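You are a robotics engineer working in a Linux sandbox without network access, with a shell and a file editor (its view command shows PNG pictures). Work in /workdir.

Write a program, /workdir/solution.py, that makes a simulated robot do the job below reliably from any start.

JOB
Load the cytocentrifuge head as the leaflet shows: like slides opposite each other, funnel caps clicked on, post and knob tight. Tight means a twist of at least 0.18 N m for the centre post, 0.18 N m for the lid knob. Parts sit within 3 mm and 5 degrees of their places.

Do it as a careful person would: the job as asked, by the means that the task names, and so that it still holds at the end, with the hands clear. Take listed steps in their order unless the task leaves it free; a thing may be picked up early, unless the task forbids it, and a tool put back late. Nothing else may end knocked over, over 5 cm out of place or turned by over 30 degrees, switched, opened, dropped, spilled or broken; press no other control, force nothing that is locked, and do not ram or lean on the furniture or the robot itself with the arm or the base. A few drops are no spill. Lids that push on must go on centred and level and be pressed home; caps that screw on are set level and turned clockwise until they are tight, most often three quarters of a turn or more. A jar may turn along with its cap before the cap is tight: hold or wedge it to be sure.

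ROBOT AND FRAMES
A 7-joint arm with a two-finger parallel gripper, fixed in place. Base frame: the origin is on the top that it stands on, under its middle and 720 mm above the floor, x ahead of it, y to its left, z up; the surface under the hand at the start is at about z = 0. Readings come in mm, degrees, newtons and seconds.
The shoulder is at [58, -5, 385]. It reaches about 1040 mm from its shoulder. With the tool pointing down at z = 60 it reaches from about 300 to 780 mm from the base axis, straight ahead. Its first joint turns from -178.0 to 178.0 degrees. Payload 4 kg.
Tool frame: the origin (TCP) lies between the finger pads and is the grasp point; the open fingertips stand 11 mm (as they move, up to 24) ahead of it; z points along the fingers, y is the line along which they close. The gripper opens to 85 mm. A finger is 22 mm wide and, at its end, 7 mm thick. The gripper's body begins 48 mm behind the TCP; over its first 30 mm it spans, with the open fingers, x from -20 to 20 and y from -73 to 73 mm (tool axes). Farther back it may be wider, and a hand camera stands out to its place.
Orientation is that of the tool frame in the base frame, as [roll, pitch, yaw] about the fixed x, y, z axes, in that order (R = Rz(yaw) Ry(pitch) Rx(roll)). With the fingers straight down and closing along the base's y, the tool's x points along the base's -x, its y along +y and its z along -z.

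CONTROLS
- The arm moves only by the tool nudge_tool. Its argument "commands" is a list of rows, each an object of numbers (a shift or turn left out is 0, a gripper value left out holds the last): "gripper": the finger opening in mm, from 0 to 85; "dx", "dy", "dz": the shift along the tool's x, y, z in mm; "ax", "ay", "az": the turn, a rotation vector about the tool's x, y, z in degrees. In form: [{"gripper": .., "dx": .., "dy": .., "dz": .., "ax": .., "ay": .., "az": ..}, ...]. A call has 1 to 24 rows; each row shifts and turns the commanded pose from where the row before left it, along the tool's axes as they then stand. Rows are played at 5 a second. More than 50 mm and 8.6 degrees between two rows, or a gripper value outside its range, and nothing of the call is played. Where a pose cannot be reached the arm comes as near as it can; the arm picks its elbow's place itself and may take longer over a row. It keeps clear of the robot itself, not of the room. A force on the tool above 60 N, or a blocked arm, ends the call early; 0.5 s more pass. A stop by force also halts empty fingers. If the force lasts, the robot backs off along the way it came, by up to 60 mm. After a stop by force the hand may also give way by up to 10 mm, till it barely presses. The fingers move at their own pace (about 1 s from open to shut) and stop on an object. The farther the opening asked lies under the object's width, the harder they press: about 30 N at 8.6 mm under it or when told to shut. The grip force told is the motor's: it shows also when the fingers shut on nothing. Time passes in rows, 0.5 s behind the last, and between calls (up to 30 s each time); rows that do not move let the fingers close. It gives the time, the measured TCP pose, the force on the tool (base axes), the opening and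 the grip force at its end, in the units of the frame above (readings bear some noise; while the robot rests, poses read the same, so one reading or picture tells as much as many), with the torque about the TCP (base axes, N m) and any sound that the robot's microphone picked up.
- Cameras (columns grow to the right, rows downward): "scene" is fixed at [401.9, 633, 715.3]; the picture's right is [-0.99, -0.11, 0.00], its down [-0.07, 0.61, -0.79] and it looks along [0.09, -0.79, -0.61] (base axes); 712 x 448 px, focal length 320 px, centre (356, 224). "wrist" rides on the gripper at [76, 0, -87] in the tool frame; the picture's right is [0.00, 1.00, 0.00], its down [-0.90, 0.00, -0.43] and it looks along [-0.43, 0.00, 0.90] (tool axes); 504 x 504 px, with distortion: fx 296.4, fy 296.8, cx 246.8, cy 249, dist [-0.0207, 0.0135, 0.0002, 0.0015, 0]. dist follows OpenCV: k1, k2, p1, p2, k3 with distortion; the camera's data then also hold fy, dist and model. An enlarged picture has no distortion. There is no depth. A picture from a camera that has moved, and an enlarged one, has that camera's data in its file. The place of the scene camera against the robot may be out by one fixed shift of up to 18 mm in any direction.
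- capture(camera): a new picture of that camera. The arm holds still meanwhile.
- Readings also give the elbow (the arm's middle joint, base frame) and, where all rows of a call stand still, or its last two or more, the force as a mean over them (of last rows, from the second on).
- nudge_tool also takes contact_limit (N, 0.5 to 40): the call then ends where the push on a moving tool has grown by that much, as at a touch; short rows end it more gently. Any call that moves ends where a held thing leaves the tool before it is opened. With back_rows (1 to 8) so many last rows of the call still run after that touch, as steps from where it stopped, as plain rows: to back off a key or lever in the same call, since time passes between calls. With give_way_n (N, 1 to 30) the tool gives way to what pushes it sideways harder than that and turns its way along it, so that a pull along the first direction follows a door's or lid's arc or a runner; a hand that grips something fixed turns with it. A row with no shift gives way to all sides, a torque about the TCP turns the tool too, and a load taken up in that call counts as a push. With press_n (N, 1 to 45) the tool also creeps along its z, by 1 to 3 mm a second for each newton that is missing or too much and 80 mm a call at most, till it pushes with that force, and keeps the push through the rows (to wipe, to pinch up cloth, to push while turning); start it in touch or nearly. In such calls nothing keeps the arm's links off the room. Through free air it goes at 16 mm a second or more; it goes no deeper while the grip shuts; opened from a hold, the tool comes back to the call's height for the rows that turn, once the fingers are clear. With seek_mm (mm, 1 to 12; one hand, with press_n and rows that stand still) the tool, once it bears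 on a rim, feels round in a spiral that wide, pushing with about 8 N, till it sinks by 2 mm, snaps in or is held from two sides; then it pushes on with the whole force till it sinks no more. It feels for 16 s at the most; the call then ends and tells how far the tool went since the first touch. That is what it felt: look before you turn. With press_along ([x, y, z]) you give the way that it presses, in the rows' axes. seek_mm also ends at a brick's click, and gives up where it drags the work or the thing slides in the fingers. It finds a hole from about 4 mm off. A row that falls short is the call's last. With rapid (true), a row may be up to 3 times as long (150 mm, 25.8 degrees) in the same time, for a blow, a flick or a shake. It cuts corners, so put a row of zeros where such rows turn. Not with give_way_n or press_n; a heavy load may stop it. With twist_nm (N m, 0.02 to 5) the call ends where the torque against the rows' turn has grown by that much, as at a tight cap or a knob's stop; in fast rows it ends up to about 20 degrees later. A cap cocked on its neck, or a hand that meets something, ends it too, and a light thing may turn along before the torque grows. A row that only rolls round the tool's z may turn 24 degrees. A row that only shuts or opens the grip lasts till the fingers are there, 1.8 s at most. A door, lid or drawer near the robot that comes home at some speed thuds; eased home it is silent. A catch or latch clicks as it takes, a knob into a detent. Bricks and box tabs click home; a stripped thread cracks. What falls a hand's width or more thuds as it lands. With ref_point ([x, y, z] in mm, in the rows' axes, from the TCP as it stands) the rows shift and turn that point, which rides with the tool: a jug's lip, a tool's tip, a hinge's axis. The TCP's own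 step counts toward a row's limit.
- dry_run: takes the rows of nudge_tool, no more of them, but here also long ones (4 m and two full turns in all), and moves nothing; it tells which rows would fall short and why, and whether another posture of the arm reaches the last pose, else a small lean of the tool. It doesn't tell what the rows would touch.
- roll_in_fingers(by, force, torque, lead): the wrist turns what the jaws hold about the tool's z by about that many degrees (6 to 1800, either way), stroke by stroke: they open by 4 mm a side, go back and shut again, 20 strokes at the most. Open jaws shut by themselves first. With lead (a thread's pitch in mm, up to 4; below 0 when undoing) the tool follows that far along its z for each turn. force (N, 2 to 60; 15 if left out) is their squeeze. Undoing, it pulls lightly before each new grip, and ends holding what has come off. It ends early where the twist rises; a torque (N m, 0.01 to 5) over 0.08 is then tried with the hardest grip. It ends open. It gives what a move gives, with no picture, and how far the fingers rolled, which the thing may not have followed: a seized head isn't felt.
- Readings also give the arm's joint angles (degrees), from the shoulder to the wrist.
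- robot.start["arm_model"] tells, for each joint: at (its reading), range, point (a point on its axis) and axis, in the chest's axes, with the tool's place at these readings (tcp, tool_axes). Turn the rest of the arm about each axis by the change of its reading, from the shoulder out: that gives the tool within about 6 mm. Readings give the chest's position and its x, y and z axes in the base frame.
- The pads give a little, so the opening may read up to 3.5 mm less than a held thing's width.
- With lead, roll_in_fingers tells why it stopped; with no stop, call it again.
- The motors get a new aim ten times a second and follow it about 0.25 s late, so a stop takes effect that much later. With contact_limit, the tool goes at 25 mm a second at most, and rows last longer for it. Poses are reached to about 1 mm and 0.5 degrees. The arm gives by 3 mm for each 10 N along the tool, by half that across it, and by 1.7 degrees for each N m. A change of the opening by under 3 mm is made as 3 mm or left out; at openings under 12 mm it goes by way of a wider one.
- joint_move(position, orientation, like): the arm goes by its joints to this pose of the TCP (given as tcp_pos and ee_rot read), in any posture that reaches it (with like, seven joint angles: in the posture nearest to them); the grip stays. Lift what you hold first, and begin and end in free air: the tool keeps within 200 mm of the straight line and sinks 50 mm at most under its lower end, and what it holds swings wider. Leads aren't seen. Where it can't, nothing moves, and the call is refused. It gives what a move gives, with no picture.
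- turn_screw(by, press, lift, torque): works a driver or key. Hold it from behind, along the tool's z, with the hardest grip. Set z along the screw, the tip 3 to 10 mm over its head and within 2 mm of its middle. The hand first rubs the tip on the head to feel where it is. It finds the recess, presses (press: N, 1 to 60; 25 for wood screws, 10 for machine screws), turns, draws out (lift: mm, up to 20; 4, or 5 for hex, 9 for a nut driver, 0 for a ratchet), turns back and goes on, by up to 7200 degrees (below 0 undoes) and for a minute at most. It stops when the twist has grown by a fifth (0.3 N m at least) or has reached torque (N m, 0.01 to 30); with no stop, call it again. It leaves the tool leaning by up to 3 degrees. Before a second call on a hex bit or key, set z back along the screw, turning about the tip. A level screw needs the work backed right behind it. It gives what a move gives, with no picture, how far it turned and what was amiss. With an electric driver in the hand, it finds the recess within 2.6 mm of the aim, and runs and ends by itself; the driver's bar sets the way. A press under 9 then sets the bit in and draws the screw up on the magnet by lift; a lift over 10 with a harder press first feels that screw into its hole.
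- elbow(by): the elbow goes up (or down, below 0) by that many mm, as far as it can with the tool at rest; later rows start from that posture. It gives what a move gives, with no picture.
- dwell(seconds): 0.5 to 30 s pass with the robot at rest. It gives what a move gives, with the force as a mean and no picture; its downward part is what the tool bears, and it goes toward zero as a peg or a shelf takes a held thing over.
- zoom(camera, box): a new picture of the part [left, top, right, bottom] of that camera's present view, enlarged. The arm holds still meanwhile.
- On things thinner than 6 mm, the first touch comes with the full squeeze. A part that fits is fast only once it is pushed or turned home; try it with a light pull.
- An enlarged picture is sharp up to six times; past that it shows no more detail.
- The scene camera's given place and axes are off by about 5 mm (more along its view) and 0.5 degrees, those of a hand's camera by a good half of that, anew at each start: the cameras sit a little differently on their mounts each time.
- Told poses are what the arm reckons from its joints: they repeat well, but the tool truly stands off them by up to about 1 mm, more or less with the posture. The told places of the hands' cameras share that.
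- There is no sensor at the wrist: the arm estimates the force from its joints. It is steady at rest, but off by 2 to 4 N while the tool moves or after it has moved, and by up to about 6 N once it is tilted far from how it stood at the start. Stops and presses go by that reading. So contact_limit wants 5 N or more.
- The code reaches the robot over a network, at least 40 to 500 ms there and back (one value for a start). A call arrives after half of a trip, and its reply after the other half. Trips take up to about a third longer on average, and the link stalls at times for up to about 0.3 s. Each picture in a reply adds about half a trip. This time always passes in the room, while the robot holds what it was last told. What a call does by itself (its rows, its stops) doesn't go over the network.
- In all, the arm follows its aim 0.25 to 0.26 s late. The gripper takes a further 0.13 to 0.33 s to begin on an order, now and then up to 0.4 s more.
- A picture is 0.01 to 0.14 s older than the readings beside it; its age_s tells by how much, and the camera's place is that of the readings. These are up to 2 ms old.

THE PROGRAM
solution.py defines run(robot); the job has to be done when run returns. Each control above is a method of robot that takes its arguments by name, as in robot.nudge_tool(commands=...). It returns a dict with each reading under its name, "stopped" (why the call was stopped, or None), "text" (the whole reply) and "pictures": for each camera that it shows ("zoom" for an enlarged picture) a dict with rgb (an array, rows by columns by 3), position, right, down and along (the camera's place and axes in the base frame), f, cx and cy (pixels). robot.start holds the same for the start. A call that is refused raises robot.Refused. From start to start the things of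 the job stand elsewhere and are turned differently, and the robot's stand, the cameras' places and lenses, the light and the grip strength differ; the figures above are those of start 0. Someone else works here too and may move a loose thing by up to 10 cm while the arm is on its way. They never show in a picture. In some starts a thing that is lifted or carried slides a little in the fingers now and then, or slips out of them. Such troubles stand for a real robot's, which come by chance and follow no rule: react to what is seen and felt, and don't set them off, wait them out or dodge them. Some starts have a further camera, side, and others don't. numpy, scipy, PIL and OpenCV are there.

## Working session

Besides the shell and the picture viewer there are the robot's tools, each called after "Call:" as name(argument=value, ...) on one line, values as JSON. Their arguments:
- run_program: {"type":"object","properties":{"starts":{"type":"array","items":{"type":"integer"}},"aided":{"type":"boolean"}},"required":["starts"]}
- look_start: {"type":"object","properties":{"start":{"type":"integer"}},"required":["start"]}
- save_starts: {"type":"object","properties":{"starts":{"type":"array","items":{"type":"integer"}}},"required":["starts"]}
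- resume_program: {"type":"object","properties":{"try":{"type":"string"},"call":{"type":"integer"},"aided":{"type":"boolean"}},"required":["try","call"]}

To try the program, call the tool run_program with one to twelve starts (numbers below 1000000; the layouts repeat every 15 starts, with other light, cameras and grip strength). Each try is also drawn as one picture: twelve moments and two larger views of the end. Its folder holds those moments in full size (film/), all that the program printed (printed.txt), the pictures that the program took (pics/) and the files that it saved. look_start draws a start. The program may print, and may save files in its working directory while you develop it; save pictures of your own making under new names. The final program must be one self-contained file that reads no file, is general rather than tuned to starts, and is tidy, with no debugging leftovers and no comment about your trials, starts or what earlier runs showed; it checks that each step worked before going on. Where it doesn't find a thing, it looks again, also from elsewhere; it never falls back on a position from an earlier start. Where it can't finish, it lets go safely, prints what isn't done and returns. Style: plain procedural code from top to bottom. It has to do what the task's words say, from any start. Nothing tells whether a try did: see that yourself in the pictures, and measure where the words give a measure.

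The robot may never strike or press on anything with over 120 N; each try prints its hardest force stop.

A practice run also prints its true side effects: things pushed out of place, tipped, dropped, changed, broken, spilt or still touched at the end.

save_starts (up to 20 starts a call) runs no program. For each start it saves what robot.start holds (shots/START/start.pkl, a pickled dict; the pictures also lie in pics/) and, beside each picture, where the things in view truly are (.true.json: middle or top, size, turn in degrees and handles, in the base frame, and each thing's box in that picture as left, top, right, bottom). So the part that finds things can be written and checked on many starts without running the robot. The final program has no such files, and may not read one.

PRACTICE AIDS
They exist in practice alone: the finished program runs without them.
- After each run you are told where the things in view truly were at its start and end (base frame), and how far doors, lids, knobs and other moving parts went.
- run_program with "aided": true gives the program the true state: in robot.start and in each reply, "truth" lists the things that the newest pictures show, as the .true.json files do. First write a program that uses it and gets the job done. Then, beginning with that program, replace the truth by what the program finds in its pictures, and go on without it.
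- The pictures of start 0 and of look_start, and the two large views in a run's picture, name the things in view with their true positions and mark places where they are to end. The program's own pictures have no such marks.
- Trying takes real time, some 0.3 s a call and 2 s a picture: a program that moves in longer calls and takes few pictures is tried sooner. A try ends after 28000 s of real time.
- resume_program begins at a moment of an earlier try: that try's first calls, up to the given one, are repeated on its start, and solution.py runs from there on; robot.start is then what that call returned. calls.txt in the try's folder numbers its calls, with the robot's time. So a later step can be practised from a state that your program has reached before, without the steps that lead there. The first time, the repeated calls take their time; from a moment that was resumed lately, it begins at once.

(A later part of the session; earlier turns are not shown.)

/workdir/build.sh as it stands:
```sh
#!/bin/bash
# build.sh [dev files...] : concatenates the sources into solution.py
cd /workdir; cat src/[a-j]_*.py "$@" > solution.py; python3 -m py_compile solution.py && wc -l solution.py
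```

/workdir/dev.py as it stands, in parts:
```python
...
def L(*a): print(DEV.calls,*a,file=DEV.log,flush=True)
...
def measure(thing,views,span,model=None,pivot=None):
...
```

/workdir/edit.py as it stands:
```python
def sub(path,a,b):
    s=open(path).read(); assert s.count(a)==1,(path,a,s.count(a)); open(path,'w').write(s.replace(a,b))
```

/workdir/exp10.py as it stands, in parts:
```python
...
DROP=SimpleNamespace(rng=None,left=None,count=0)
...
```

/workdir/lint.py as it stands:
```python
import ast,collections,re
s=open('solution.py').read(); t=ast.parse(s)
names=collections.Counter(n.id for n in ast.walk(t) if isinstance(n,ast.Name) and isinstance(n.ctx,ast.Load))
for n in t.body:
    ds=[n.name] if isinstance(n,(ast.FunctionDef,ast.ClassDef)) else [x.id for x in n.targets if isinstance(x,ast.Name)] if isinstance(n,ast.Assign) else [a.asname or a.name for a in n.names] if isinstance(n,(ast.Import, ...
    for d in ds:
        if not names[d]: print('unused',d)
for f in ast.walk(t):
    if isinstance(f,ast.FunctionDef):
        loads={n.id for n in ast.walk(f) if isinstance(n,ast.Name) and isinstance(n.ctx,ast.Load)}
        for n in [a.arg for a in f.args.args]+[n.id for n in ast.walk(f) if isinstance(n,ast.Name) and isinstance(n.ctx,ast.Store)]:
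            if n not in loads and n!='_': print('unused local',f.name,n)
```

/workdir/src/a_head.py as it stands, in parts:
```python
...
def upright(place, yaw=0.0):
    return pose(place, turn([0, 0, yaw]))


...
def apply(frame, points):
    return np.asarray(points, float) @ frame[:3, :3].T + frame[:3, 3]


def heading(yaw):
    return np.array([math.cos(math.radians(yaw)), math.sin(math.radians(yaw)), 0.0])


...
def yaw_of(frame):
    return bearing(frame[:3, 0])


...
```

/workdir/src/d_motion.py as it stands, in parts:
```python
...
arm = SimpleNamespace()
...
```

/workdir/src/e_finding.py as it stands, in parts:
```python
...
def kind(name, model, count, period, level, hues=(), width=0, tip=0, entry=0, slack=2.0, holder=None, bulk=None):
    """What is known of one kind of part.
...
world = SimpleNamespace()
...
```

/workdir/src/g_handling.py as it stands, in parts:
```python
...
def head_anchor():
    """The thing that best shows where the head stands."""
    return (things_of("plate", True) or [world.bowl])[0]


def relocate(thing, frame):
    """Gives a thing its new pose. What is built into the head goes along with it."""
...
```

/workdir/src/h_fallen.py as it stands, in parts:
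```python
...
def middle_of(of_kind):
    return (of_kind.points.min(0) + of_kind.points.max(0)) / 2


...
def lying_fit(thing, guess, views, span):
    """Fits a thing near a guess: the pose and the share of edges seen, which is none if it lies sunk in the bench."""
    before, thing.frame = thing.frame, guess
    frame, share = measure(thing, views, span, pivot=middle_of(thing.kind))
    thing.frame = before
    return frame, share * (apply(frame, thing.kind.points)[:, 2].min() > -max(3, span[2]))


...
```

View /workdir/runs/042_start87/film.png

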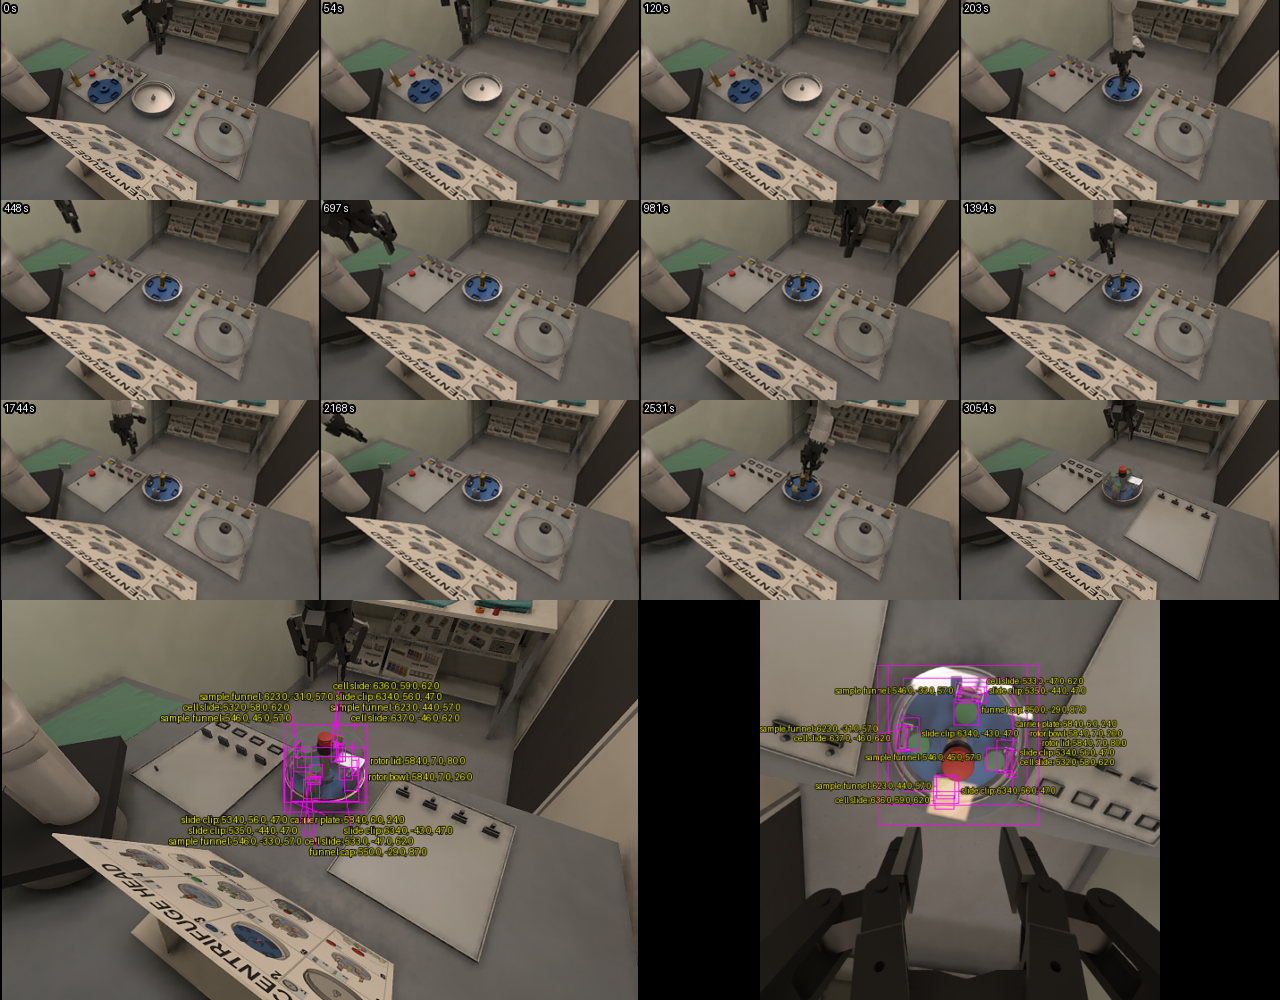

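```bash
cd /workdir && sed -n '100,107p;198,207p;2122,2132p;2178,2200p' runs/042_start87/log.txt | grep -v FIT | cut -c1-230
```

```text
101 TAKE clip (-90, 0, 0)
102 nudge_tool 5 {'contact_limit': 12} t308/336 [488.7 163.   60.4] F [ 1.  -0.4 -0.1] Tz -0.01 op 52.4 0.1 J [ 17  50  -5 104  10  25  10] 
103 nudge_tool 3  t310/338 [488.8 163.1  60.6] F [ 0.5 -0.2  0.2] Tz -0.02 op 34.0 31.8 J [ 17  50  -5 104  10  25  10] 
104 nudge_tool 5  t312/341 [489.  163.5  74.5] F [ 0.2  0.3 -0.8] Tz -0.07 op 34.0 32.2 J [ 17  49  -6 104  10  27  10] 
105 nudge_tool 4  t313/342 [488.8 163.7  96.2] F [-0.5  1.1 -1.3] Tz -0.14 op 34.0 31.8 J [ 17  46  -6 104   9  30  10] 
106 nudge_tool 16  t315/343 [489.9 163.8 199. ] F [ 0.6  0.8 -0.3] Tz -0.12 op 0.0 9.4 J [ 15  35  -9 101   7  44  12] stopped in row 4: the held thing left the tool; the commanded pose is now the measured one
106 PRINT the clip has slipped out of the fingers
120 REGRASP clip w 16 op 25.0 flaw -18 lean 12/60 -> [303.  91.  36.] tilt0 up[0. 0. 1.] low7.0
121 nudge_tool 9  t393/445 [469.5 187.4  96.9] F [ 1.1  0.8 -0.1] Tz -0.10 op 25.2 0.0 J [ 20  47 -18 108  48  35  54] 
122 nudge_tool 5 {'contact_limit': 12} t397/448 [477.2 177.8  43.4] F [-0.7  1.5 -0.6] Tz 0.01 op 25.2 0.0 J [ 22  54 -13 107  53  28  50] 
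123 nudge_tool 3  t399/449 [477.5 177.8  43.6] F [ 0.2  0.8 -0.5] Tz -0.02 op 15.9 31.7 J [ 22  54 -13 107  53  29  50] 
124 nudge_tool 7  t401/452 [477.4 178.   78.4] F [-0.1  0.3 -1.4] Tz -0.15 op 15.9 31.9 J [ 20  50 -17 107  50  33  53] 
125 nudge_tool 13  t404/456 [477.2 178.  380.2] F [ 1.7  0.8 -0.4] Tz -0.22 op 15.9 31.6 J [  8  24 -34  87  26  75  82] 
126 joint_move 0 {'position': [309.06878463230106, 80.06765644144981, 380.0], 'orientation': [179.68061516647603, -60.03317354880673, 120.47967528948658], 'like': [17.82093901866158, 30, 0, 80, 0, 70, 102.47421573236602]} t409/461
127 nudge_tool 13  t410/463 [308.5  80.3 301.8] F [-0.4 -0.7 -0.9] Tz 0.03 op 0.0 23.7 J [-29  37 -10 112 -30  83 157] stopped in row 5: the held thing left the tool; the commanded pose is now the measured one heard: thud
127 PRINT the clip has slipped out of the fingers
128 nudge_tool 24  t416/468 [322.1  99.3 450.5] F [ 0.1  0.6 -0.3] Tz -0.05 op 85.2 0.0 J [-19  -4 -36 101  -2  82   4] 
641 REGRASP clip w 16 op 25.0 flaw -18 lean 42/45 -> [303.  91.  36.] tilt0 up[0. 0. 1.] low7.0
642 nudge_tool 24  t2168/2381 [ 53.5 364.4 190. ] F [-1.6  0.9 -1.8] Tz -0.08 op 24.8 0.0 J [  65   46  -66  138   92   66 -146] 
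643 nudge_tool 13  t2168/2382 [ 53.5 364.3 189.9] F [-1.6  0.9 -1.9] Tz -0.07 op 24.8 0.2 J [  65   46  -66  138   92   66 -146] 
644 nudge_tool 17  t2170/2383 [ 53.6 364.4 189.9] F [-1.6  0.9 -1.9] Tz -0.08 op 24.8 0.1 J [  65   46  -66  138   92   66 -146] 
645 nudge_tool 17  t2171/2384 [ 53.6 364.4 189.9] F [-1.5  0.7 -1.9] Tz -0.07 op 24.8 0.1 J [  65   46  -66  138   92   66 -146] 
646 nudge_tool 7  t2172/2385 [ 53.6 364.3 192.2] F [-1.8  0.8 -2.6] Tz -0.04 op 24.8 0.0 J [  65   45  -67  138   92   65 -145] 
646 PRINT it found no way there; nothing moved
647 nudge_tool 17  t2173/2386 [ 53.6 364.2 192.2] F [-1.8  0.9 -2.7] Tz -0.04 op 24.8 0.1 J [  65   45  -67  138   92   65 -145] 
647 PRINT the arm did not get to [ 45. 369.  70.]: fell short
648 nudge_tool 12  t2177/2389 [ 91.8 379.8 173.9] F [-0.7  0.9 -1. ] Tz -0.01 op 85.2 0.1 J [ 41  60 -78 115  67  68 -63] 
650 elbow 0 {'by': 200} t2180/2391 [ 92.  379.8 174.1] F [-0.5  1.2 -1.9] Tz -0.05 op 85.2 0.1 J [ 72  32 -19 116  18  34 -17] 
655 REGRASP clip w 16 op 25.0 flaw -18 lean 42/45 -> [303.  91.  36.] tilt0 up[0. 0. 1.] low7.0
656 nudge_tool 24  t2214/2430 [ 52.9 364.8 190.6] F [-0.6  1.  -1.9] Tz 0.04 op 25.2 0.1 J [ 90  28 -26 139 -87 -35  33] 
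657 nudge_tool 13  t2219/2433 [ 42.4 360.   71. ] F [-1.2  0.9 -0.9] Tz 0.04 op 25.6 0.2 J [  93   69  -44  110 -105  -81   -4] 
658 nudge_tool 9  t2222/2435 [ 43.  359.3 380. ] F [-1.6  0.8 -2. ] Tz -0.05 op 25.2 0.1 J [  81   35  -63   99 -129 -104   27] 
658 PRINT it found no way there; nothing moved
659 nudge_tool 13  t2225/2437 [ 44.3 370.2  70.6] F [-1.3  1.4 -1.7] Tz -0.05 op 25.6 0.0 J [  96   67  -35  100 -117  -78   -4] 
660 nudge_tool 5 {'contact_limit': 12} t2228/2440 [ 81.7 360.9  30.1] F [-1.4  1.4 -2.2] Tz 0.14 op 25.2 0.0 J [  93   71  -32  103 -112  -73   -7] 
661 nudge_tool 3  t2230/2443 [ 81.6 361.   30.1] F [-1.5  1.4 -2.1] Tz 0.15 op 15.9 31.9 J [  93   71  -32  103 -112  -73   -7] 
662 nudge_tool 7  t2232/2446 [ 81.4 361.1  65.3] F [-0.2  1.8 -3.5] Tz -0.10 op 15.9 31.6 J [  92   67  -33  104 -114  -75   -5] 
663 nudge_tool 13  t2236/2450 [ 81.1 360.1 380.4] F [-1.5  1.3 -2.1] Tz 0.00 op 15.9 31.9 J [  84   32  -47   95 -134 -102   24] 
663 PRINT it found no way there; nothing moved
664 nudge_tool 24  t2242/2459 [313.   87.3 114.6] F [-2.6  1.1 -1.2] Tz 0.10 op 15.9 31.5 J [ -44  104  -94  106 -122  -94   85] 
665 nudge_tool 1  t2243/2460 [313.1  87.3 114.9] F [-2.6  1.2 -1.2] Tz 0.10 op 15.9 31.8 J [ -44  104  -94  106 -122  -94   85] 
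666 nudge_tool 24 {'contact_limit': 9} t2248/2466 [311.   86.6  51.7] F [-1.4  1.  -2.1] Tz 0.09 op 15.9 31.6 J [ -45  107  -85  104 -117  -90   91] 
667 nudge_tool 14 {'contact_limit': 9} t2251/2470 [311.9  86.6  43.7] F [-1.4  1.1 -0.9] Tz 0.00 op 15.9 31.8 J [ -45  107  -84  103 -116  -89   92] stopped in row 10: the force on the tool changed by as much as was asked; the com
668 nudge_tool 3  t2253/2472 [311.9  86.6  43.7] F [-1.7  0.8 -1.3] Tz 0.01 op 24.8 0.1 J [ -45  107  -84  103 -116  -89   92] 
669 nudge_tool 4  t2254/2473 [344.6  66.7  83. ] F [-2.   0.7 -0.9] Tz -0.05 op 24.8 0.1 J [ -44  102  -88   98 -122  -94   95] 
670 nudge_tool 9  t2257/2474 [344.9  66.5 380.1] F [-2.   1.4 -1.5] Tz 0.00 op 24.8 0.0 J [ -42   75 -108   89 -152 -108   82] 
671 joint_move 0 {'position': [322.63811119744423, 99.71590652550209, 380.0], 'orientation': [180.0, 0.0, 20.70870545030127], 'like': [20.790285435220174, 30, 0, 80, 0, 70, -0.08157998491890339]} t2268/2482 [323.2  99.9 380.2] F [
672 nudge_tool 9  t2272/2484 [321.   99.2 189. ] F [-0.9  0.7 -0.8] Tz 0.06 op 85.2 0.0 J [ -1  23 -28 133  23  28 -24] 
674 nudge_tool 17  t2276/2488 [307.7  71.1 189.2] F [-1.4  1.8 -1.6] Tz 0.05 op 85.2 0.0 J [ 14  18  -2 138   1  24 -96] 
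676 nudge_tool 24  t2282/2493 [294.  105.5 190.5] F [-0.1 -0.6 -1. ] Tz -0.05 op 85.2 0.1 J [-15  26 -50 137  40  32  30] 
677 nudge_tool 6  t2284/2494 [291.8 110.1 189.6] F [-1.2  1.3 -0.9] Tz -0.03 op 85.2 0.1 J [-18  30 -57 137  46  35  44] 
```

```bash
cd /workdir && cat > e1.py <<'EOF'
from edit import sub
sub('src/h_fallen.py','''    """Fits a thing near a guess: the pose and the share of edges seen, which is none if it lies sunk in the bench."""
    before, thing.frame = thing.frame, guess
    frame, share = measure(thing, views, span, pivot=middle_of(thing.kind))
    thing.frame = before
    return frame, share * (apply(frame, thing.kind.points)[:, 2].min() > -max(3, span[2]))
''','''    """Fits a thing near a guess: the pose and the share of edges seen.

    That share is none if the pose lies sunk in the bench, or just where another of the kind is known to be."""
    k, before, thing.frame = thing.kind, thing.frame, guess
    frame, share = measure(thing, views, span, pivot=middle_of(k))
    thing.frame = before
    sunk = apply(frame, k.points)[:, 2].min() < -max(3, span[2])
    taken = any(np.linalg.norm(apply(frame, middle_of(k)) - apply(other.frame, middle_of(k))) < 10
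                for other in world.things if other.kind is k and other is not thing)
    return frame, 0 if sunk or taken else share
''')
EOF
python3 e1.py && ./build.sh && python3 lint.py
sed -e 's/^CHANCE=.*/CHANCE=dict(clip=0.08,funnel=0.3,knob=0.4,post=0.1,cap=0.1,plate=0.1,lid=0.2,slide=0)/' exp10.py > exp11.py
cat >> exp11.py <<'EOF'
_insert=insert
def insert(host,seat):
    if DROP.rng.random()<{'cap':0.35,'lid':0.3,'knob':0.3}.get(arm.part.kind.name,0.12):
        a=head_anchor(); d=DROP.rng.uniform(30,100)*heading(DROP.rng.uniform(0,360)); y=DROP.rng.uniform(-4,4)
        L('MOVED true',a.frame[:3,3],'y%.1f'%yaw_of(a.frame),'by',d,'%.1f'%y)
        relocate(a,upright(a.frame[:3,3]+d,yaw_of(a.frame)+y))
    return _insert(host,seat)
_fh=find_head
def find_head():
    _fh(); a=head_anchor(); L('HEADFOUND',a.frame[:3,3],'y%.1f'%yaw_of(a.frame))
EOF
./build.sh dev.py exp11.py
```

```text
1864 solution.py
unused run
1981 solution.py
sed: can't read exp10.py: No such file or directory
```

Call:
run_program(starts=[60,61,62,66,69,71,73,79,87,88], aided=true)

```text
start 60: the program ran to its end; ended at 133 s after 62 calls; force stops 0; side effects: cy carrier is still touched; picture: runs/043_start60/film.png
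truly, at the start (base frame, mm): rotor bowl middle [550.0, -19.0, 26.0], turned 136.0 degrees; carrier plate middle [312.0, 75.0, 16.0], turned 135.0 degrees; slide clip middle [489.0, 166.0, 33.0], turned 135.0 degrees; cell slide middle [445.0, 123.0, 42.0], turned 135.0 degrees; sample funnel middle [899.0, -206.0, 37.0], turned 139.0 degrees; slide clip middle [440.0, 216.0, 33.0], turned 135.0 degrees; cell slide middle [347.0, 222.0, 42.0], turned 135.0 degrees; sample funnel middle [846.0, -160.0, 37.0], turned 139.0 degrees; slide clip middle [391.0, 266.0, 33.0], turned 135.0 degrees; cell slide middle [396.0, 172.0, 42.0], turned 135.0 degrees; sample funnel middle [793.0, -114.0, 37.0], turned 139.0 degrees; slide clip middle [342.0, 316.0, 33.0], turned 135.0 degrees; cell slide middle [298.0, 272.0, 42.0], turned 135.0 degrees; sample funnel middle [740.0, -68.0, 37.0], turned 139.0 degrees; rotor lid middle [729.0, -302.0, 52.0], turned 139.0 degrees; funnel cap middle [677.0, -125.0, 10.0], turned 139.0 degrees
truly, at the end (base frame, mm): rotor bowl middle [550.0, -19.0, 26.0], turned 136.0 degrees; carrier plate middle [312.0, 75.0, 51.0], turned 135.0 degrees; slide clip middle [489.0, 166.0, 33.0], turned 135.0 degrees; sample funnel middle [899.0, -206.0, 37.0], turned 139.0 degrees; slide clip middle [440.0, 216.0, 33.0], turned 135.0 degrees; sample funnel middle [846.0, -160.0, 37.0], turned 139.0 degrees; slide clip middle [391.0, 266.0, 33.0], turned 135.0 degrees; cell slide middle [396.0, 172.0, 42.0], turned 135.0 degrees; sample funnel middle [793.0, -114.0, 37.0], turned 139.0 degrees; slide clip middle [342.0, 316.0, 33.0], turned 135.0 degrees; cell slide middle [298.0, 272.0, 42.0], turned 135.0 degrees; sample funnel middle [740.0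, -68.0, 37.0], turned 139.0 degrees; rotor lid middle [729.0, -302.0, 52.0], turned 139.0 degrees; funnel cap middle [677.0, -125.0, 10.0], turned 139.0 degrees; funnel cap middle [640.0, -168.0, 10.0], turned 139.0 degrees; funnel cap middle [603.0, -211.0, 10.0], turned 139.0 degrees
Traceback (most recent call last):
  File "solution.py", line 1969, in dev_run
    try: _run(robot); _print('real %.0f s'%(time.time()-DEV.t0))
         ~~~~^^^^^^^
  File "solution.py", line 1855, in run
    step()
    ~~~~^^
  File "solution.py", line 1956, in g
    def g(): f(); snap(n)
             ~^^
  File "solution.py", line 1808, in fit_plate
    install("plate", [(world.bowl, pose((0, 0, 12)))])
    ~~~~~~~^^^^^^^^^^^^^^^^^^^^^^^^^^^^^^^^^^^^^^^^^^^
  File "solution.py", line 1736, in install
    insert(*place)
    ~~~~~~^^^^^^^^
  File "solution.py", line 1974, in insert
    if DROP.rng.random()<{'cap':0.35,'lid':0.3,'knob':0.3}.get(arm.part.kind.name,0.12):
       ^^^^
NameError: name 'DROP' is not defined

start 61: the program ran to its end; ended at 206 s after 110 calls; force stops 0; side effects: cy carrier is still touched; picture: runs/043_start61/film.png
truly, at the start (base frame, mm): rotor bowl middle [556.0, -9.0, 26.0], turned 140.0 degrees; carrier plate middle [357.0, 124.0, 16.0], turned 136.0 degrees; slide clip middle [532.0, 218.0, 33.0], turned 136.0 degrees; cell slide middle [489.0, 174.0, 42.0], turned 136.0 degrees; sample funnel middle [934.0, -197.0, 37.0], turned 132.0 degrees; slide clip middle [482.0, 267.0, 33.0], turned 136.0 degrees; cell slide middle [389.0, 271.0, 42.0], turned 136.0 degrees; sample funnel middle [887.0, -145.0, 37.0], turned 132.0 degrees; slide clip middle [432.0, 316.0, 33.0], turned 136.0 degrees; cell slide middle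 [439.0, 223.0, 42.0], turned 136.0 degrees; sample funnel middle [840.0, -94.0, 37.0], turned 132.0 degrees; slide clip middle [382.0, 365.0, 33.0], turned 136.0 degrees; cell slide middle [339.0, 320.0, 42.0], turned 136.0 degrees; sample funnel middle [793.0, -42.0, 37.0], turned 132.0 degrees; rotor lid middle [754.0, -273.0, 52.0], turned 132.0 degrees; funnel cap middle [724.0, -91.0, 10.0], turned 132.0 degrees
truly, at the end (base frame, mm): rotor bowl middle [556.0, -9.0, 26.0], turned 140.0 degrees; carrier plate middle [357.0, 124.0, 51.0], turned 137.0 degrees; slide clip middle [532.0, 218.0, 33.0], turned 136.0 degrees; cell slide middle [489.0, 174.0, 42.0], turned 136.0 degrees; sample funnel middle [934.0, -197.0, 37.0], turned 132.0 degrees; slide clip middle [482.0, 267.0, 33.0], turned 136.0 degrees; cell slide middle [389.0, 271.0, 42.0], turned 136.0 degrees; sample funnel middle [887.0, -145.0, 37.0], turned 132.0 degrees; slide clip middle [432.0, 316.0, 33.0], turned 136.0 degrees; cell slide middle [439.0, 223.0, 42.0], turned 136.0 degrees; sample funnel middle [840.0, -94.0, 37.0], turned 132.0 degrees; slide clip middle [382.0, 365.0, 33.0], turned 136.0 degrees; cell slide middle [339.0, 320.0, 42.0], turned 136.0 degrees; sample funnel middle [793.0, -42.0, 37.0], turned 132.0 degrees; rotor lid middle [754.0, -273.0, 52.0], turned 132.0 degrees; funnel cap middle [724.0, -91.0, 10.0], turned 132.0 degrees
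Traceback (most recent call last):
  File "solution.py", line 1969, in dev_run
    try: _run(robot); _print('real %.0f s'%(time.time()-DEV.t0))
         ~~~~^^^^^^^
  File "solution.py", line 1855, in run
    step()
    ~~~~^^
  File "solution.py", line 1956, in g
    def g(): f(); snap(n)
             ~^^
  File "solution.py", line 1808, in fit_plate
    install("plate", [(world.bowl, pose((0, 0, 12)))])
    ~~~~~~~^^^^^^^^^^^^^^^^^^^^^^^^^^^^^^^^^^^^^^^^^^^
  File "solution.py", line 1736, in install
    insert(*place)
    ~~~~~~^^^^^^^^
  File "solution.py", line 1974, in insert
    if DROP.rng.random()<{'cap':0.35,'lid':0.3,'knob':0.3}.get(arm.part.kind.name,0.12):
       ^^^^
NameError: name 'DROP' is not defined

start 62: the program ran to its end; ended at 177 s after 70 calls; force stops 0; side effects: cy carrier is still touched; picture: runs/043_start62/film.png
truly, at the start (base frame, mm): rotor bowl middle [523.0, -42.0, 26.0], turned 135.0 degrees; carrier plate middle [312.0, 87.0, 16.0], turned 131.0 degrees; slide clip middle [495.0, 166.0, 33.0], turned 131.0 degrees; cell slide middle [448.0, 125.0, 42.0], turned 131.0 degrees; sample funnel middle [901.0, -230.0, 37.0], turned 132.0 degrees; slide clip middle [449.0, 219.0, 33.0], turned 131.0 degrees; cell slide middle [356.0, 231.0, 42.0], turned 131.0 degrees; sample funnel middle [854.0, -178.0, 37.0], turned 132.0 degrees; slide clip middle [403.0, 272.0, 33.0], turned 131.0 degrees; cell slide middle [402.0, 178.0, 42.0], turned 131.0 degrees; sample funnel middle [808.0, -126.0, 37.0], turned 132.0 degrees; slide clip middle [357.0, 325.0, 33.0], turned 131.0 degrees; cell slide middle [311.0, 284.0, 42.0], turned 131.0 degrees; sample funnel middle [761.0, -74.0, 37.0], turned 132.0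 degrees; rotor lid middle [721.0, -305.0, 52.0], turned 132.0 degrees; funnel cap middle [691.0, -123.0, 10.0], turned 132.0 degrees
truly, at the end (base frame, mm): rotor bowl middle [523.0, -42.0, 26.0], turned 135.0 degrees; carrier plate middle [312.0, 87.0, 52.0], turned 130.0 degrees; slide clip middle [495.0, 166.0, 33.0], turned 131.0 degrees; cell slide middle [448.0, 125.0, 42.0], turned 131.0 degrees; sample funnel middle [901.0, -230.0, 37.0], turned 132.0 degrees; slide clip middle [449.0, 219.0, 33.0], turned 131.0 degrees; cell slide middle [356.0, 231.0, 42.0], turned 131.0 degrees; sample funnel middle [854.0, -178.0, 37.0], turned 132.0 degrees; slide clip middle [403.0, 272.0, 33.0], turned 131.0 degrees; cell slide middle [402.0, 178.0, 42.0], turned 131.0 degrees; sample funnel middle [808.0, -126.0, 37.0], turned 132.0 degrees; sample funnel middle [761.0, -74.0, 37.0], turned 132.0 degrees; rotor lid middle [721.0, -305.0, 52.0], turned 132.0 degrees; funnel cap middle [691.0, -123.0, 10.0], turned 132.0 degrees; funnel cap middle [649.0, -161.0, 10.0], turned 132.0 degrees; funnel cap middle [607.0, -199.0, 10.0], turned 132.0 degrees
Traceback (most recent call last):
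  File "solution.py", line 1969, in dev_run
    try: _run(robot); _print('real %.0f s'%(time.time()-DEV.t0))
         ~~~~^^^^^^^
  File "solution.py", line 1855, in run
    step()
    ~~~~^^
  File "solution.py", line 1956, in g
    def g(): f(); snap(n)
             ~^^
  File "solution.py", line 1808, in fit_plate
    install("plate", [(world.bowl, pose((0, 0, 12)))])
    ~~~~~~~^^^^^^^^^^^^^^^^^^^^^^^^^^^^^^^^^^^^^^^^^^^
  File "solution.py", line 1736, in install
    insert(*place)
    ~~~~~~^^^^^^^^
  File "solution.py", line 1974, in insert
    if DROP.rng.random()<{'cap':0.35,'lid':0.3,'knob':0.3}.get(arm.part.kind.name,0.12):
       ^^^^
NameError: name 'DROP' is not defined

start 66: the program ran to its end; ended at 132 s after 54 calls; force stops 0; side effects: cy carrier is still touched; picture: runs/043_start66/film.png
truly, at the start (base frame, mm): rotor bowl middle [501.0, -57.0, 26.0], turned 135.0 degrees; carrier plate middle [282.0, 56.0, 16.0], turned 133.0 degrees; slide clip middle [462.0, 142.0, 33.0], turned 133.0 degrees; cell slide middle [416.0, 99.0, 42.0], turned 133.0 degrees; sample funnel middle [879.0, -302.0, 37.0], turned 128.0 degrees; slide clip middle [414.0, 193.0, 33.0], turned 133.0 degrees; cell slide middle [321.0, 202.0, 42.0], turned 133.0 degrees; sample funnel middle [836.0, -247.0, 37.0], turned 128.0 degrees; slide clip middle [366.0, 244.0, 33.0], turned 133.0 degrees; cell slide middle [369.0, 151.0, 42.0], turned 133.0 degrees; sample funnel middle [792.0, -192.0, 37.0], turned 128.0 degrees; slide clip middle [319.0, 295.0, 33.0], turned 133.0 degrees; cell slide middle [273.0, 253.0, 42.0], turned 133.0 degrees; sample funnel middle [749.0, -137.0, 37.0], turned 128.0 degrees; rotor lid middle [694.0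, -365.0, 52.0], turned 128.0 degrees; funnel cap middle [676.0, -182.0, 10.0], turned 128.0 degrees
truly, at the end (base frame, mm): rotor bowl middle [501.0, -57.0, 26.0], turned 135.0 degrees; carrier plate middle [286.0, 56.0, 52.0], turned 134.0 degrees; slide clip middle [462.0, 142.0, 33.0], turned 133.0 degrees; cell slide middle [416.0, 99.0, 42.0], turned 133.0 degrees; sample funnel middle [879.0, -302.0, 37.0], turned 128.0 degrees; slide clip middle [414.0, 193.0, 33.0], turned 133.0 degrees; cell slide middle [321.0, 202.0, 42.0], turned 133.0 degrees; sample funnel middle [836.0, -247.0, 37.0], turned 128.0 degrees; slide clip middle [366.0, 244.0, 33.0], turned 133.0 degrees; cell slide middle [369.0, 151.0, 42.0], turned 133.0 degrees; sample funnel middle [792.0, -192.0, 37.0], turned 128.0 degrees; slide clip middle [319.0, 295.0, 33.0], turned 133.0 degrees; cell slide middle [273.0, 253.0, 42.0], turned 133.0 degrees; sample funnel middle [749.0, -137.0, 37.0], turned 128.0 degrees; rotor lid middle [694.0, -365.0, 52.0], turned 128.0 degrees; funnel cap middle [676.0, -182.0, 10.0], turned 128.0 degrees
Traceback (most recent call last):
  File "solution.py", line 1969, in dev_run
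    try: _run(robot); _print('real %.0f s'%(time.time()-DEV.t0))
         ~~~~^^^^^^^
  File "solution.py", line 1855, in run
    step()
    ~~~~^^
  File "solution.py", line 1956, in g
    def g(): f(); snap(n)
             ~^^
  File "solution.py", line 1808, in fit_plate
    install("plate", [(world.bowl, pose((0, 0, 12)))])
    ~~~~~~~^^^^^^^^^^^^^^^^^^^^^^^^^^^^^^^^^^^^^^^^^^^
  File "solution.py", line 1736, in install
    insert(*place)
    ~~~~~~^^^^^^^^
  File "solution.py", line 1974, in insert
    if DROP.rng.random()<{'cap':0.35,'lid':0.3,'knob':0.3}.get(arm.part.kind.name,0.12):
       ^^^^
NameError: name 'DROP' is not defined

start 69: the program ran to its end; ended at 154 s after 62 calls; force stops 0; side effects: cy carrier is still touched; picture: runs/043_start69/film.png
truly, at the start (base frame, mm): rotor bowl middle [500.0, -72.0, 26.0], turned 138.0 degrees; carrier plate middle [298.0, 55.0, 16.0], turned 137.0 degrees; slide clip middle [471.0, 154.0, 33.0], turned 137.0 degrees; cell slide middle [429.0, 108.0, 42.0], turned 137.0 degrees; sample funnel middle [865.0, -255.0, 37.0], turned 137.0 degrees; slide clip middle [419.0, 201.0, 33.0], turned 137.0 degrees; cell slide middle [326.0, 203.0, 42.0], turned 137.0 degrees; sample funnel middle [814.0, -208.0, 37.0], turned 137.0 degrees; slide clip middle [368.0, 248.0, 33.0], turned 137.0 degrees; cell slide middle [377.0, 155.0, 42.0], turned 137.0 degrees; sample funnel middle [762.0, -160.0, 37.0], turned 137.0 degrees; slide clip middle [316.0, 296.0, 33.0], turned 137.0 degrees; cell slide middle [274.0, 250.0, 42.0], turned 137.0 degrees; sample funnel middle [711.0, -113.0, 37.0], turned 137.0 degrees; rotor lid middle [693.0, -347.0, 52.0], turned 137.0 degrees; funnel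 cap middle [647.0, -168.0, 10.0], turned 137.0 degrees
truly, at the end (base frame, mm): rotor bowl middle [500.0, -72.0, 26.0], turned 138.0 degrees; carrier plate middle [299.0, 54.0, 52.0], turned 139.0 degrees; slide clip middle [471.0, 154.0, 33.0], turned 137.0 degrees; cell slide middle [429.0, 108.0, 42.0], turned 137.0 degrees; sample funnel middle [865.0, -255.0, 37.0], turned 137.0 degrees; slide clip middle [419.0, 201.0, 33.0], turned 137.0 degrees; cell slide middle [326.0, 203.0, 42.0], turned 137.0 degrees; sample funnel middle [814.0, -208.0, 37.0], turned 137.0 degrees; cell slide middle [377.0, 155.0, 42.0], turned 137.0 degrees; sample funnel middle [762.0, -160.0, 37.0], turned 137.0 degrees; sample funnel middle [711.0, -113.0, 37.0], turned 137.0 degrees; rotor lid middle [693.0, -347.0, 52.0], turned 137.0 degrees; funnel cap middle [647.0, -168.0, 10.0], turned 137.0 degrees; funnel cap middle [608.0, -210.0, 10.0], turned 137.0 degrees; funnel cap middle [569.0, -252.0, 10.0], turned 137.0 degrees; funnel cap middle [531.0, -294.0, 10.0], turned 137.0 degrees
Traceback (most recent call last):
  File "solution.py", line 1969, in dev_run
    try: _run(robot); _print('real %.0f s'%(time.time()-DEV.t0))
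         ~~~~^^^^^^^
  File "solution.py", line 1855, in run
    step()
    ~~~~^^
  File "solution.py", line 1956, in g
    def g(): f(); snap(n)
             ~^^
  File "solution.py", line 1808, in fit_plate
    install("plate", [(world.bowl, pose((0, 0, 12)))])
    ~~~~~~~^^^^^^^^^^^^^^^^^^^^^^^^^^^^^^^^^^^^^^^^^^^
  File "solution.py", line 1736, in install
    insert(*place)
    ~~~~~~^^^^^^^^
  File "solution.py", line 1974, in insert
    if DROP.rng.random()<{'cap':0.35,'lid':0.3,'knob':0.3}.get(arm.part.kind.name,0.12):
       ^^^^
NameError: name 'DROP' is not defined

start 71: the program ran to its end; ended at 146 s after 62 calls; force stops 0; side effects: cy carrier is still touched; picture: runs/043_start71/film.png
truly, at the start (base frame, mm): rotor bowl middle [559.0, -7.0, 26.0], turned 135.0 degrees; carrier plate middle [361.0, 118.0, 16.0], turned 138.0 degrees; slide clip middle [533.0, 219.0, 33.0], turned 138.0 degrees; cell slide middle [492.0, 173.0, 42.0], turned 138.0 degrees; sample funnel middle [958.0, -182.0, 37.0], turned 142.0 degrees; slide clip middle [481.0, 266.0, 33.0], turned 138.0 degrees; cell slide middle [387.0, 267.0, 42.0], turned 138.0 degrees; sample funnel middle [902.0, -140.0, 37.0], turned 142.0 degrees; slide clip middle [429.0, 313.0, 33.0], turned 138.0 degrees; cell slide middle [439.0, 220.0, 42.0], turned 138.0 degrees; sample funnel middle [847.0, -97.0, 37.0], turned 142.0 degrees; slide clip middle [377.0, 360.0, 33.0], turned 138.0 degrees; cell slide middle [335.0, 313.0, 42.0], turned 138.0 degrees; sample funnel middle [791.0, -54.0, 37.0], turned 142.0 degrees; rotor lid middle [794.0, -289.0, 52.0], turned 142.0 degrees; funnel cap middle [732.0, -115.0, 10.0], turned 142.0 degrees
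truly, at the end (base frame, mm): rotor bowl middle [559.0, -7.0, 26.0], turned 135.0 degrees; carrier plate middle [362.0, 119.0, 52.0], turned 139.0 degrees; slide clip middle [533.0, 219.0, 33.0], turned 138.0 degrees; cell slide middle [492.0, 173.0, 42.0], turned 138.0 degrees; sample funnel middle [958.0, -182.0, 37.0], turned 142.0 degrees; slide clip middle [481.0, 266.0, 33.0], turned 138.0 degrees; cell slide middle [387.0, 267.0, 42.0], turned 138.0 degrees; sample funnel middle [902.0, -140.0, 37.0], turned 142.0 degrees; slide clip middle [429.0, 313.0, 33.0], turned 138.0 degrees; cell slide middle [439.0, 220.0, 42.0], turned 138.0 degrees; sample funnel middle [847.0, -97.0, 37.0], turned 142.0 degrees; slide clip middle [377.0, 360.0, 33.0], turned 138.0 degrees; cell slide middle [335.0, 313.0, 42.0], turned 138.0 degrees; sample funnel middle [791.0, -54.0, 37.0], turned 142.0 degrees; rotor lid middle [794.0, -289.0, 52.0], turned 142.0 degrees; funnel cap middle [732.0, -115.0, 10.0], turned 142.0 degrees
Traceback (most recent call last):
  File "solution.py", line 1969, in dev_run
    try: _run(robot); _print('real %.0f s'%(time.time()-DEV.t0))
         ~~~~^^^^^^^
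  File "solution.py", line 1855, in run
    step()
    ~~~~^^
  File "solution.py", line 1956, in g
    def g(): f(); snap(n)
             ~^^
  File "solution.py", line 1808, in fit_plate
    install("plate", [(world.bowl, pose((0, 0, 12)))])
    ~~~~~~~^^^^^^^^^^^^^^^^^^^^^^^^^^^^^^^^^^^^^^^^^^^
  File "solution.py", line 1736, in install
    insert(*place)
    ~~~~~~^^^^^^^^
  File "solution.py", line 1974, in insert
    if DROP.rng.random()<{'cap':0.35,'lid':0.3,'knob':0.3}.get(arm.part.kind.name,0.12):
       ^^^^
NameError: name 'DROP' is not defined

start 73: the program ran to its end; ended at 136 s after 58 calls; force stops 0; side effects: cy carrier is still touched; picture: runs/043_start73/film.png
truly, at the start (base frame, mm): rotor bowl middle [528.0, -30.0, 26.0], turned 138.0 degrees; carrier plate middle [303.0, 83.0, 16.0], turned 134.0 degrees; slide clip middle [482.0, 171.0, 33.0], turned 134.0 degrees; cell slide middle [437.0, 128.0, 42.0], turned 134.0 degrees; sample funnel middle [904.0, -245.0, 37.0], turned 131.0 degrees; slide clip middle [433.0, 222.0, 33.0], turned 134.0 degrees; cell slide middle [340.0, 230.0, 42.0], turned 134.0 degrees; sample funnel middle [859.0, -192.0, 37.0], turned 131.0 degrees; slide clip middle [385.0, 272.0, 33.0], turned 134.0 degrees; cell slide middle [388.0, 179.0, 42.0], turned 134.0 degrees; sample funnel middle [813.0, -139.0, 37.0], turned 131.0 degrees; slide clip middle [336.0, 323.0, 33.0], turned 134.0 degrees; cell slide middle [292.0, 280.0, 42.0], turned 134.0 degrees; sample funnel middle [768.0, -86.0, 37.0], turned 131.0 degrees; rotor lid middle [722.0, -315.0, 52.0], turned 131.0 degrees; funnel cap middle [697.0, -133.0, 10.0], turned 131.0 degrees
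truly, at the end (base frame, mm): rotor bowl middle [528.0, -30.0, 26.0], turned 138.0 degrees; carrier plate middle [303.0, 83.0, 52.0], turned 135.0 degrees; slide clip middle [482.0, 171.0, 33.0], turned 134.0 degrees; cell slide middle [437.0, 128.0, 42.0], turned 134.0 degrees; sample funnel middle [904.0, -245.0, 37.0], turned 131.0 degrees; slide clip middle [433.0, 222.0, 33.0], turned 134.0 degrees; sample funnel middle [859.0, -192.0, 37.0], turned 131.0 degrees; slide clip middle [385.0, 272.0, 33.0], turned 134.0 degrees; cell slide middle [388.0, 179.0, 42.0], turned 134.0 degrees; sample funnel middle [813.0, -139.0, 37.0], turned 131.0 degrees; sample funnel middle [768.0, -86.0, 37.0], turned 131.0 degrees; rotor lid middle [722.0, -315.0, 52.0], turned 131.0 degrees; funnel cap middle [697.0, -133.0, 10.0], turned 131.0 degrees; funnel cap middle [654.0, -170.0, 10.0], turned 131.0 degrees; funnel cap middle [611.0, -207.0, 10.0], turned 131.0 degrees; funnel cap middle [567.0, -244.0, 10.0], turned 131.0 degrees
Traceback (most recent call last):
  File "solution.py", line 1969, in dev_run
    try: _run(robot); _print('real %.0f s'%(time.time()-DEV.t0))
         ~~~~^^^^^^^
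  File "solution.py", line 1855, in run
    step()
    ~~~~^^
  File "solution.py", line 1956, in g
    def g(): f(); snap(n)
             ~^^
  File "solution.py", line 1808, in fit_plate
    install("plate", [(world.bowl, pose((0, 0, 12)))])
    ~~~~~~~^^^^^^^^^^^^^^^^^^^^^^^^^^^^^^^^^^^^^^^^^^^
  File "solution.py", line 1736, in install
    insert(*place)
    ~~~~~~^^^^^^^^
  File "solution.py", line 1974, in insert
    if DROP.rng.random()<{'cap':0.35,'lid':0.3,'knob':0.3}.get(arm.part.kind.name,0.12):
       ^^^^
NameError: name 'DROP' is not defined

start 79: the program ran to its end; ended at 129 s after 60 calls; force stops 0; side effects: cy carrier is still touched; picture: runs/043_start79/film.png
truly, at the start (base frame, mm): rotor bowl middle [450.0, -27.0, 26.0], turned 40.0 degrees; carrier plate middle [580.0, 177.0, 16.0], turned 45.0 degrees; slide clip middle [672.0, 0.0, 33.0], turned 45.0 degrees; cell slide middle [628.0, 44.0, 42.0], turned 45.0 degrees; sample funnel middle [288.0, -411.0, 37.0], turned 44.0 degrees; slide clip middle [721.0, 49.0, 33.0], turned 45.0 degrees; cell slide middle [727.0, 143.0, 42.0], turned 45.0 degrees; sample funnel middle [338.0, -362.0, 37.0], turned 44.0 degrees; slide clip middle [771.0, 99.0, 33.0], turned 45.0 degrees; cell slide middle [677.0, 93.0, 42.0], turned 45.0 degrees; sample funnel middle [388.0, -313.0, 37.0], turned 44.0 degrees; slide clip middle [820.0, 148.0, 33.0], turned 45.0 degrees; cell slide middle [776.0, 192.0, 42.0], turned 45.0 degrees; sample funnel middle [438.0, -264.0, 37.0], turned 44.0 degrees; rotor lid middle [205.0, -234.0, 52.0], turned 44.0 degrees; funnel cap middle [386.0, -197.0, 10.0], turned 44.0 degrees
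truly, at the end (base frame, mm): rotor bowl middle [450.0, -27.0, 26.0], turned 40.0 degrees; carrier plate middle [580.0, 176.0, 51.0], turned 45.0 degrees; sample funnel middle [288.0, -411.0, 37.0], turned 44.0 degrees; cell slide middle [727.0, 143.0, 42.0], turned 45.0 degrees; sample funnel middle [338.0, -362.0, 37.0], turned 44.0 degrees; slide clip middle [771.0, 99.0, 33.0], turned 45.0 degrees; sample funnel middle [388.0, -313.0, 37.0], turned 44.0 degrees; slide clip middle [820.0, 148.0, 33.0], turned 45.0 degrees; cell slide middle [776.0, 192.0, 42.0], turned 45.0 degrees; sample funnel middle [438.0, -264.0, 37.0], turned 44.0 degrees; rotor lid middle [205.0, -234.0, 52.0], turned 44.0 degrees; funnel cap middle [386.0, -197.0, 10.0], turned 44.0 degrees; funnel cap middle [346.0, -156.0, 10.0], turned 44.0 degrees; funnel cap middle [306.0, -116.0, 10.0], turned 44.0 degrees; funnel cap middle [266.0, -75.0, 10.0], turned 44.0 degrees; centre post middle [651.0, 318.0, 57.0], turned 45.0 degrees
Traceback (most recent call last):
  File "solution.py", line 1969, in dev_run
    try: _run(robot); _print('real %.0f s'%(time.time()-DEV.t0))
         ~~~~^^^^^^^
  File "solution.py", line 1855, in run
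    step()
    ~~~~^^
  File "solution.py", line 1956, in g
    def g(): f(); snap(n)
             ~^^
  File "solution.py", line 1808, in fit_plate
    install("plate", [(world.bowl, pose((0, 0, 12)))])
    ~~~~~~~^^^^^^^^^^^^^^^^^^^^^^^^^^^^^^^^^^^^^^^^^^^
  File "solution.py", line 1736, in install
    insert(*place)
    ~~~~~~^^^^^^^^
  File "solution.py", line 1974, in insert
    if DROP.rng.random()<{'cap':0.35,'lid':0.3,'knob':0.3}.get(arm.part.kind.name,0.12):
       ^^^^
NameError: name 'DROP' is not defined

start 87: the program ran to its end; ended at 144 s after 65 calls; force stops 0; side effects: cy carrier is still touched; picture: runs/043_start87/film.png
truly, at the start (base frame, mm): rotor bowl middle [523.0, -42.0, 26.0], turned 135.0 degrees; carrier plate middle [303.0, 92.0, 16.0], turned 129.0 degrees; slide clip middle [488.0, 164.0, 33.0], turned 129.0 degrees; cell slide middle [440.0, 125.0, 42.0], turned 129.0 degrees; sample funnel middle [899.0, -249.0, 37.0], turned 129.0 degrees; slide clip middle [445.0, 219.0, 33.0], turned 129.0 degrees; cell slide middle [353.0, 234.0, 42.0], turned 129.0 degrees; sample funnel middle [855.0, -194.0, 37.0], turned 129.0 degrees; slide clip middle [401.0, 273.0, 33.0], turned 129.0 degrees; cell slide middle [396.0, 180.0, 42.0], turned 129.0 degrees; sample funnel middle [811.0, -140.0, 37.0], turned 129.0 degrees; slide clip middle [357.0, 328.0, 33.0], turned 129.0 degrees; cell slide middle [309.0, 289.0, 42.0], turned 129.0 degrees; sample funnel middle [767.0, -85.0, 37.0], turned 129.0 degrees; rotor lid middle [715.0, -314.0, 52.0], turned 129.0 degrees; funnel cap middle [695.0, -131.0, 10.0], turned 129.0 degrees
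truly, at the end (base frame, mm): rotor bowl middle [555.0, 2.0, 26.0], turned 134.0 degrees; carrier plate middle [303.0, 92.0, 52.0], turned 128.0 degrees; slide clip middle [488.0, 164.0, 33.0], turned 129.0 degrees; cell slide middle [440.0, 125.0, 42.0], turned 129.0 degrees; sample funnel middle [899.0, -249.0, 37.0], turned 129.0 degrees; slide clip middle [445.0, 219.0, 33.0], turned 129.0 degrees; cell slide middle [353.0, 234.0, 42.0], turned 129.0 degrees; sample funnel middle [855.0, -194.0, 37.0], turned 129.0 degrees; slide clip middle [401.0, 273.0, 33.0], turned 129.0 degrees; cell slide middle [396.0, 180.0, 42.0], turned 129.0 degrees; sample funnel middle [811.0, -140.0, 37.0], turned 129.0 degrees; slide clip middle [357.0, 328.0, 33.0], turned 129.0 degrees; sample funnel middle [767.0, -85.0, 37.0], turned 129.0 degrees; rotor lid middle [715.0, -314.0, 52.0], turned 129.0 degrees; funnel cap middle [695.0, -131.0, 10.0], turned 129.0 degrees; funnel cap middle [651.0, -167.0, 10.0], turned 129.0 degrees
Traceback (most recent call last):
  File "solution.py", line 1969, in dev_run
    try: _run(robot); _print('real %.0f s'%(time.time()-DEV.t0))
         ~~~~^^^^^^^
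  File "solution.py", line 1855, in run
    step()
    ~~~~^^
  File "solution.py", line 1956, in g
    def g(): f(); snap(n)
             ~^^
  File "solution.py", line 1808, in fit_plate
    install("plate", [(world.bowl, pose((0, 0, 12)))])
    ~~~~~~~^^^^^^^^^^^^^^^^^^^^^^^^^^^^^^^^^^^^^^^^^^^
  File "solution.py", line 1736, in install
    insert(*place)
    ~~~~~~^^^^^^^^
  File "solution.py", line 1974, in insert
    if DROP.rng.random()<{'cap':0.35,'lid':0.3,'knob':0.3}.get(arm.part.kind.name,0.12):
       ^^^^
NameError: name 'DROP' is not defined

start 88: the program ran to its end; ended at 121 s after 56 calls; force stops 0; side effects: cy carrier is still touched; picture: runs/043_start88/film.png
truly, at the start (base frame, mm): rotor bowl middle [528.0, -30.0, 26.0], turned 138.0 degrees; carrier plate middle [303.0, 83.0, 16.0], turned 134.0 degrees; slide clip middle [482.0, 171.0, 33.0], turned 134.0 degrees; cell slide middle [437.0, 128.0, 42.0], turned 134.0 degrees; sample funnel middle [904.0, -245.0, 37.0], turned 131.0 degrees; slide clip middle [433.0, 222.0, 33.0], turned 134.0 degrees; cell slide middle [340.0, 230.0, 42.0], turned 134.0 degrees; sample funnel middle [859.0, -192.0, 37.0], turned 131.0 degrees; slide clip middle [385.0, 272.0, 33.0], turned 134.0 degrees; cell slide middle [388.0, 179.0, 42.0], turned 134.0 degrees; sample funnel middle [813.0, -139.0, 37.0], turned 131.0 degrees; slide clip middle [336.0, 323.0, 33.0], turned 134.0 degrees; cell slide middle [292.0, 280.0, 42.0], turned 134.0 degrees; sample funnel middle [768.0, -86.0, 37.0], turned 131.0 degrees; rotor lid middle [722.0, -315.0, 52.0], turned 131.0 degrees; funnel cap middle [697.0, -133.0, 10.0], turned 131.0 degrees
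truly, at the end (base frame, mm): rotor bowl middle [528.0, -30.0, 26.0], turned 138.0 degrees; carrier plate middle [303.0, 84.0, 52.0], turned 135.0 degrees; slide clip middle [482.0, 171.0, 33.0], turned 134.0 degrees; cell slide middle [437.0, 128.0, 42.0], turned 134.0 degrees; sample funnel middle [904.0, -245.0, 37.0], turned 131.0 degrees; slide clip middle [433.0, 222.0, 33.0], turned 134.0 degrees; cell slide middle [340.0, 230.0, 42.0], turned 134.0 degrees; sample funnel middle [859.0, -192.0, 37.0], turned 131.0 degrees; slide clip middle [385.0, 272.0, 33.0], turned 134.0 degrees; cell slide middle [388.0, 179.0, 42.0], turned 134.0 degrees; sample funnel middle [813.0, -139.0, 37.0], turned 131.0 degrees; slide clip middle [336.0, 323.0, 33.0], turned 134.0 degrees; cell slide middle [292.0, 280.0, 42.0], turned 134.0 degrees; sample funnel middle [768.0, -86.0, 37.0], turned 131.0 degrees; rotor lid middle [722.0, -315.0, 52.0], turned 131.0 degrees; funnel cap middle [697.0, -133.0, 10.0], turned 131.0 degrees
Traceback (most recent call last):
  File "solution.py", line 1969, in dev_run
    try: _run(robot); _print('real %.0f s'%(time.time()-DEV.t0))
         ~~~~^^^^^^^
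  File "solution.py", line 1855, in run
    step()
    ~~~~^^
  File "solution.py", line 1956, in g
    def g(): f(); snap(n)
             ~^^
  File "solution.py", line 1808, in fit_plate
    install("plate", [(world.bowl, pose((0, 0, 12)))])
    ~~~~~~~^^^^^^^^^^^^^^^^^^^^^^^^^^^^^^^^^^^^^^^^^^^
  File "solution.py", line 1736, in install
    insert(*place)
    ~~~~~~^^^^^^^^
  File "solution.py", line 1974, in insert
    if DROP.rng.random()<{'cap':0.35,'lid':0.3,'knob':0.3}.get(arm.part.kind.name,0.12):
       ^^^^
NameError: name 'DROP' is not defined
```

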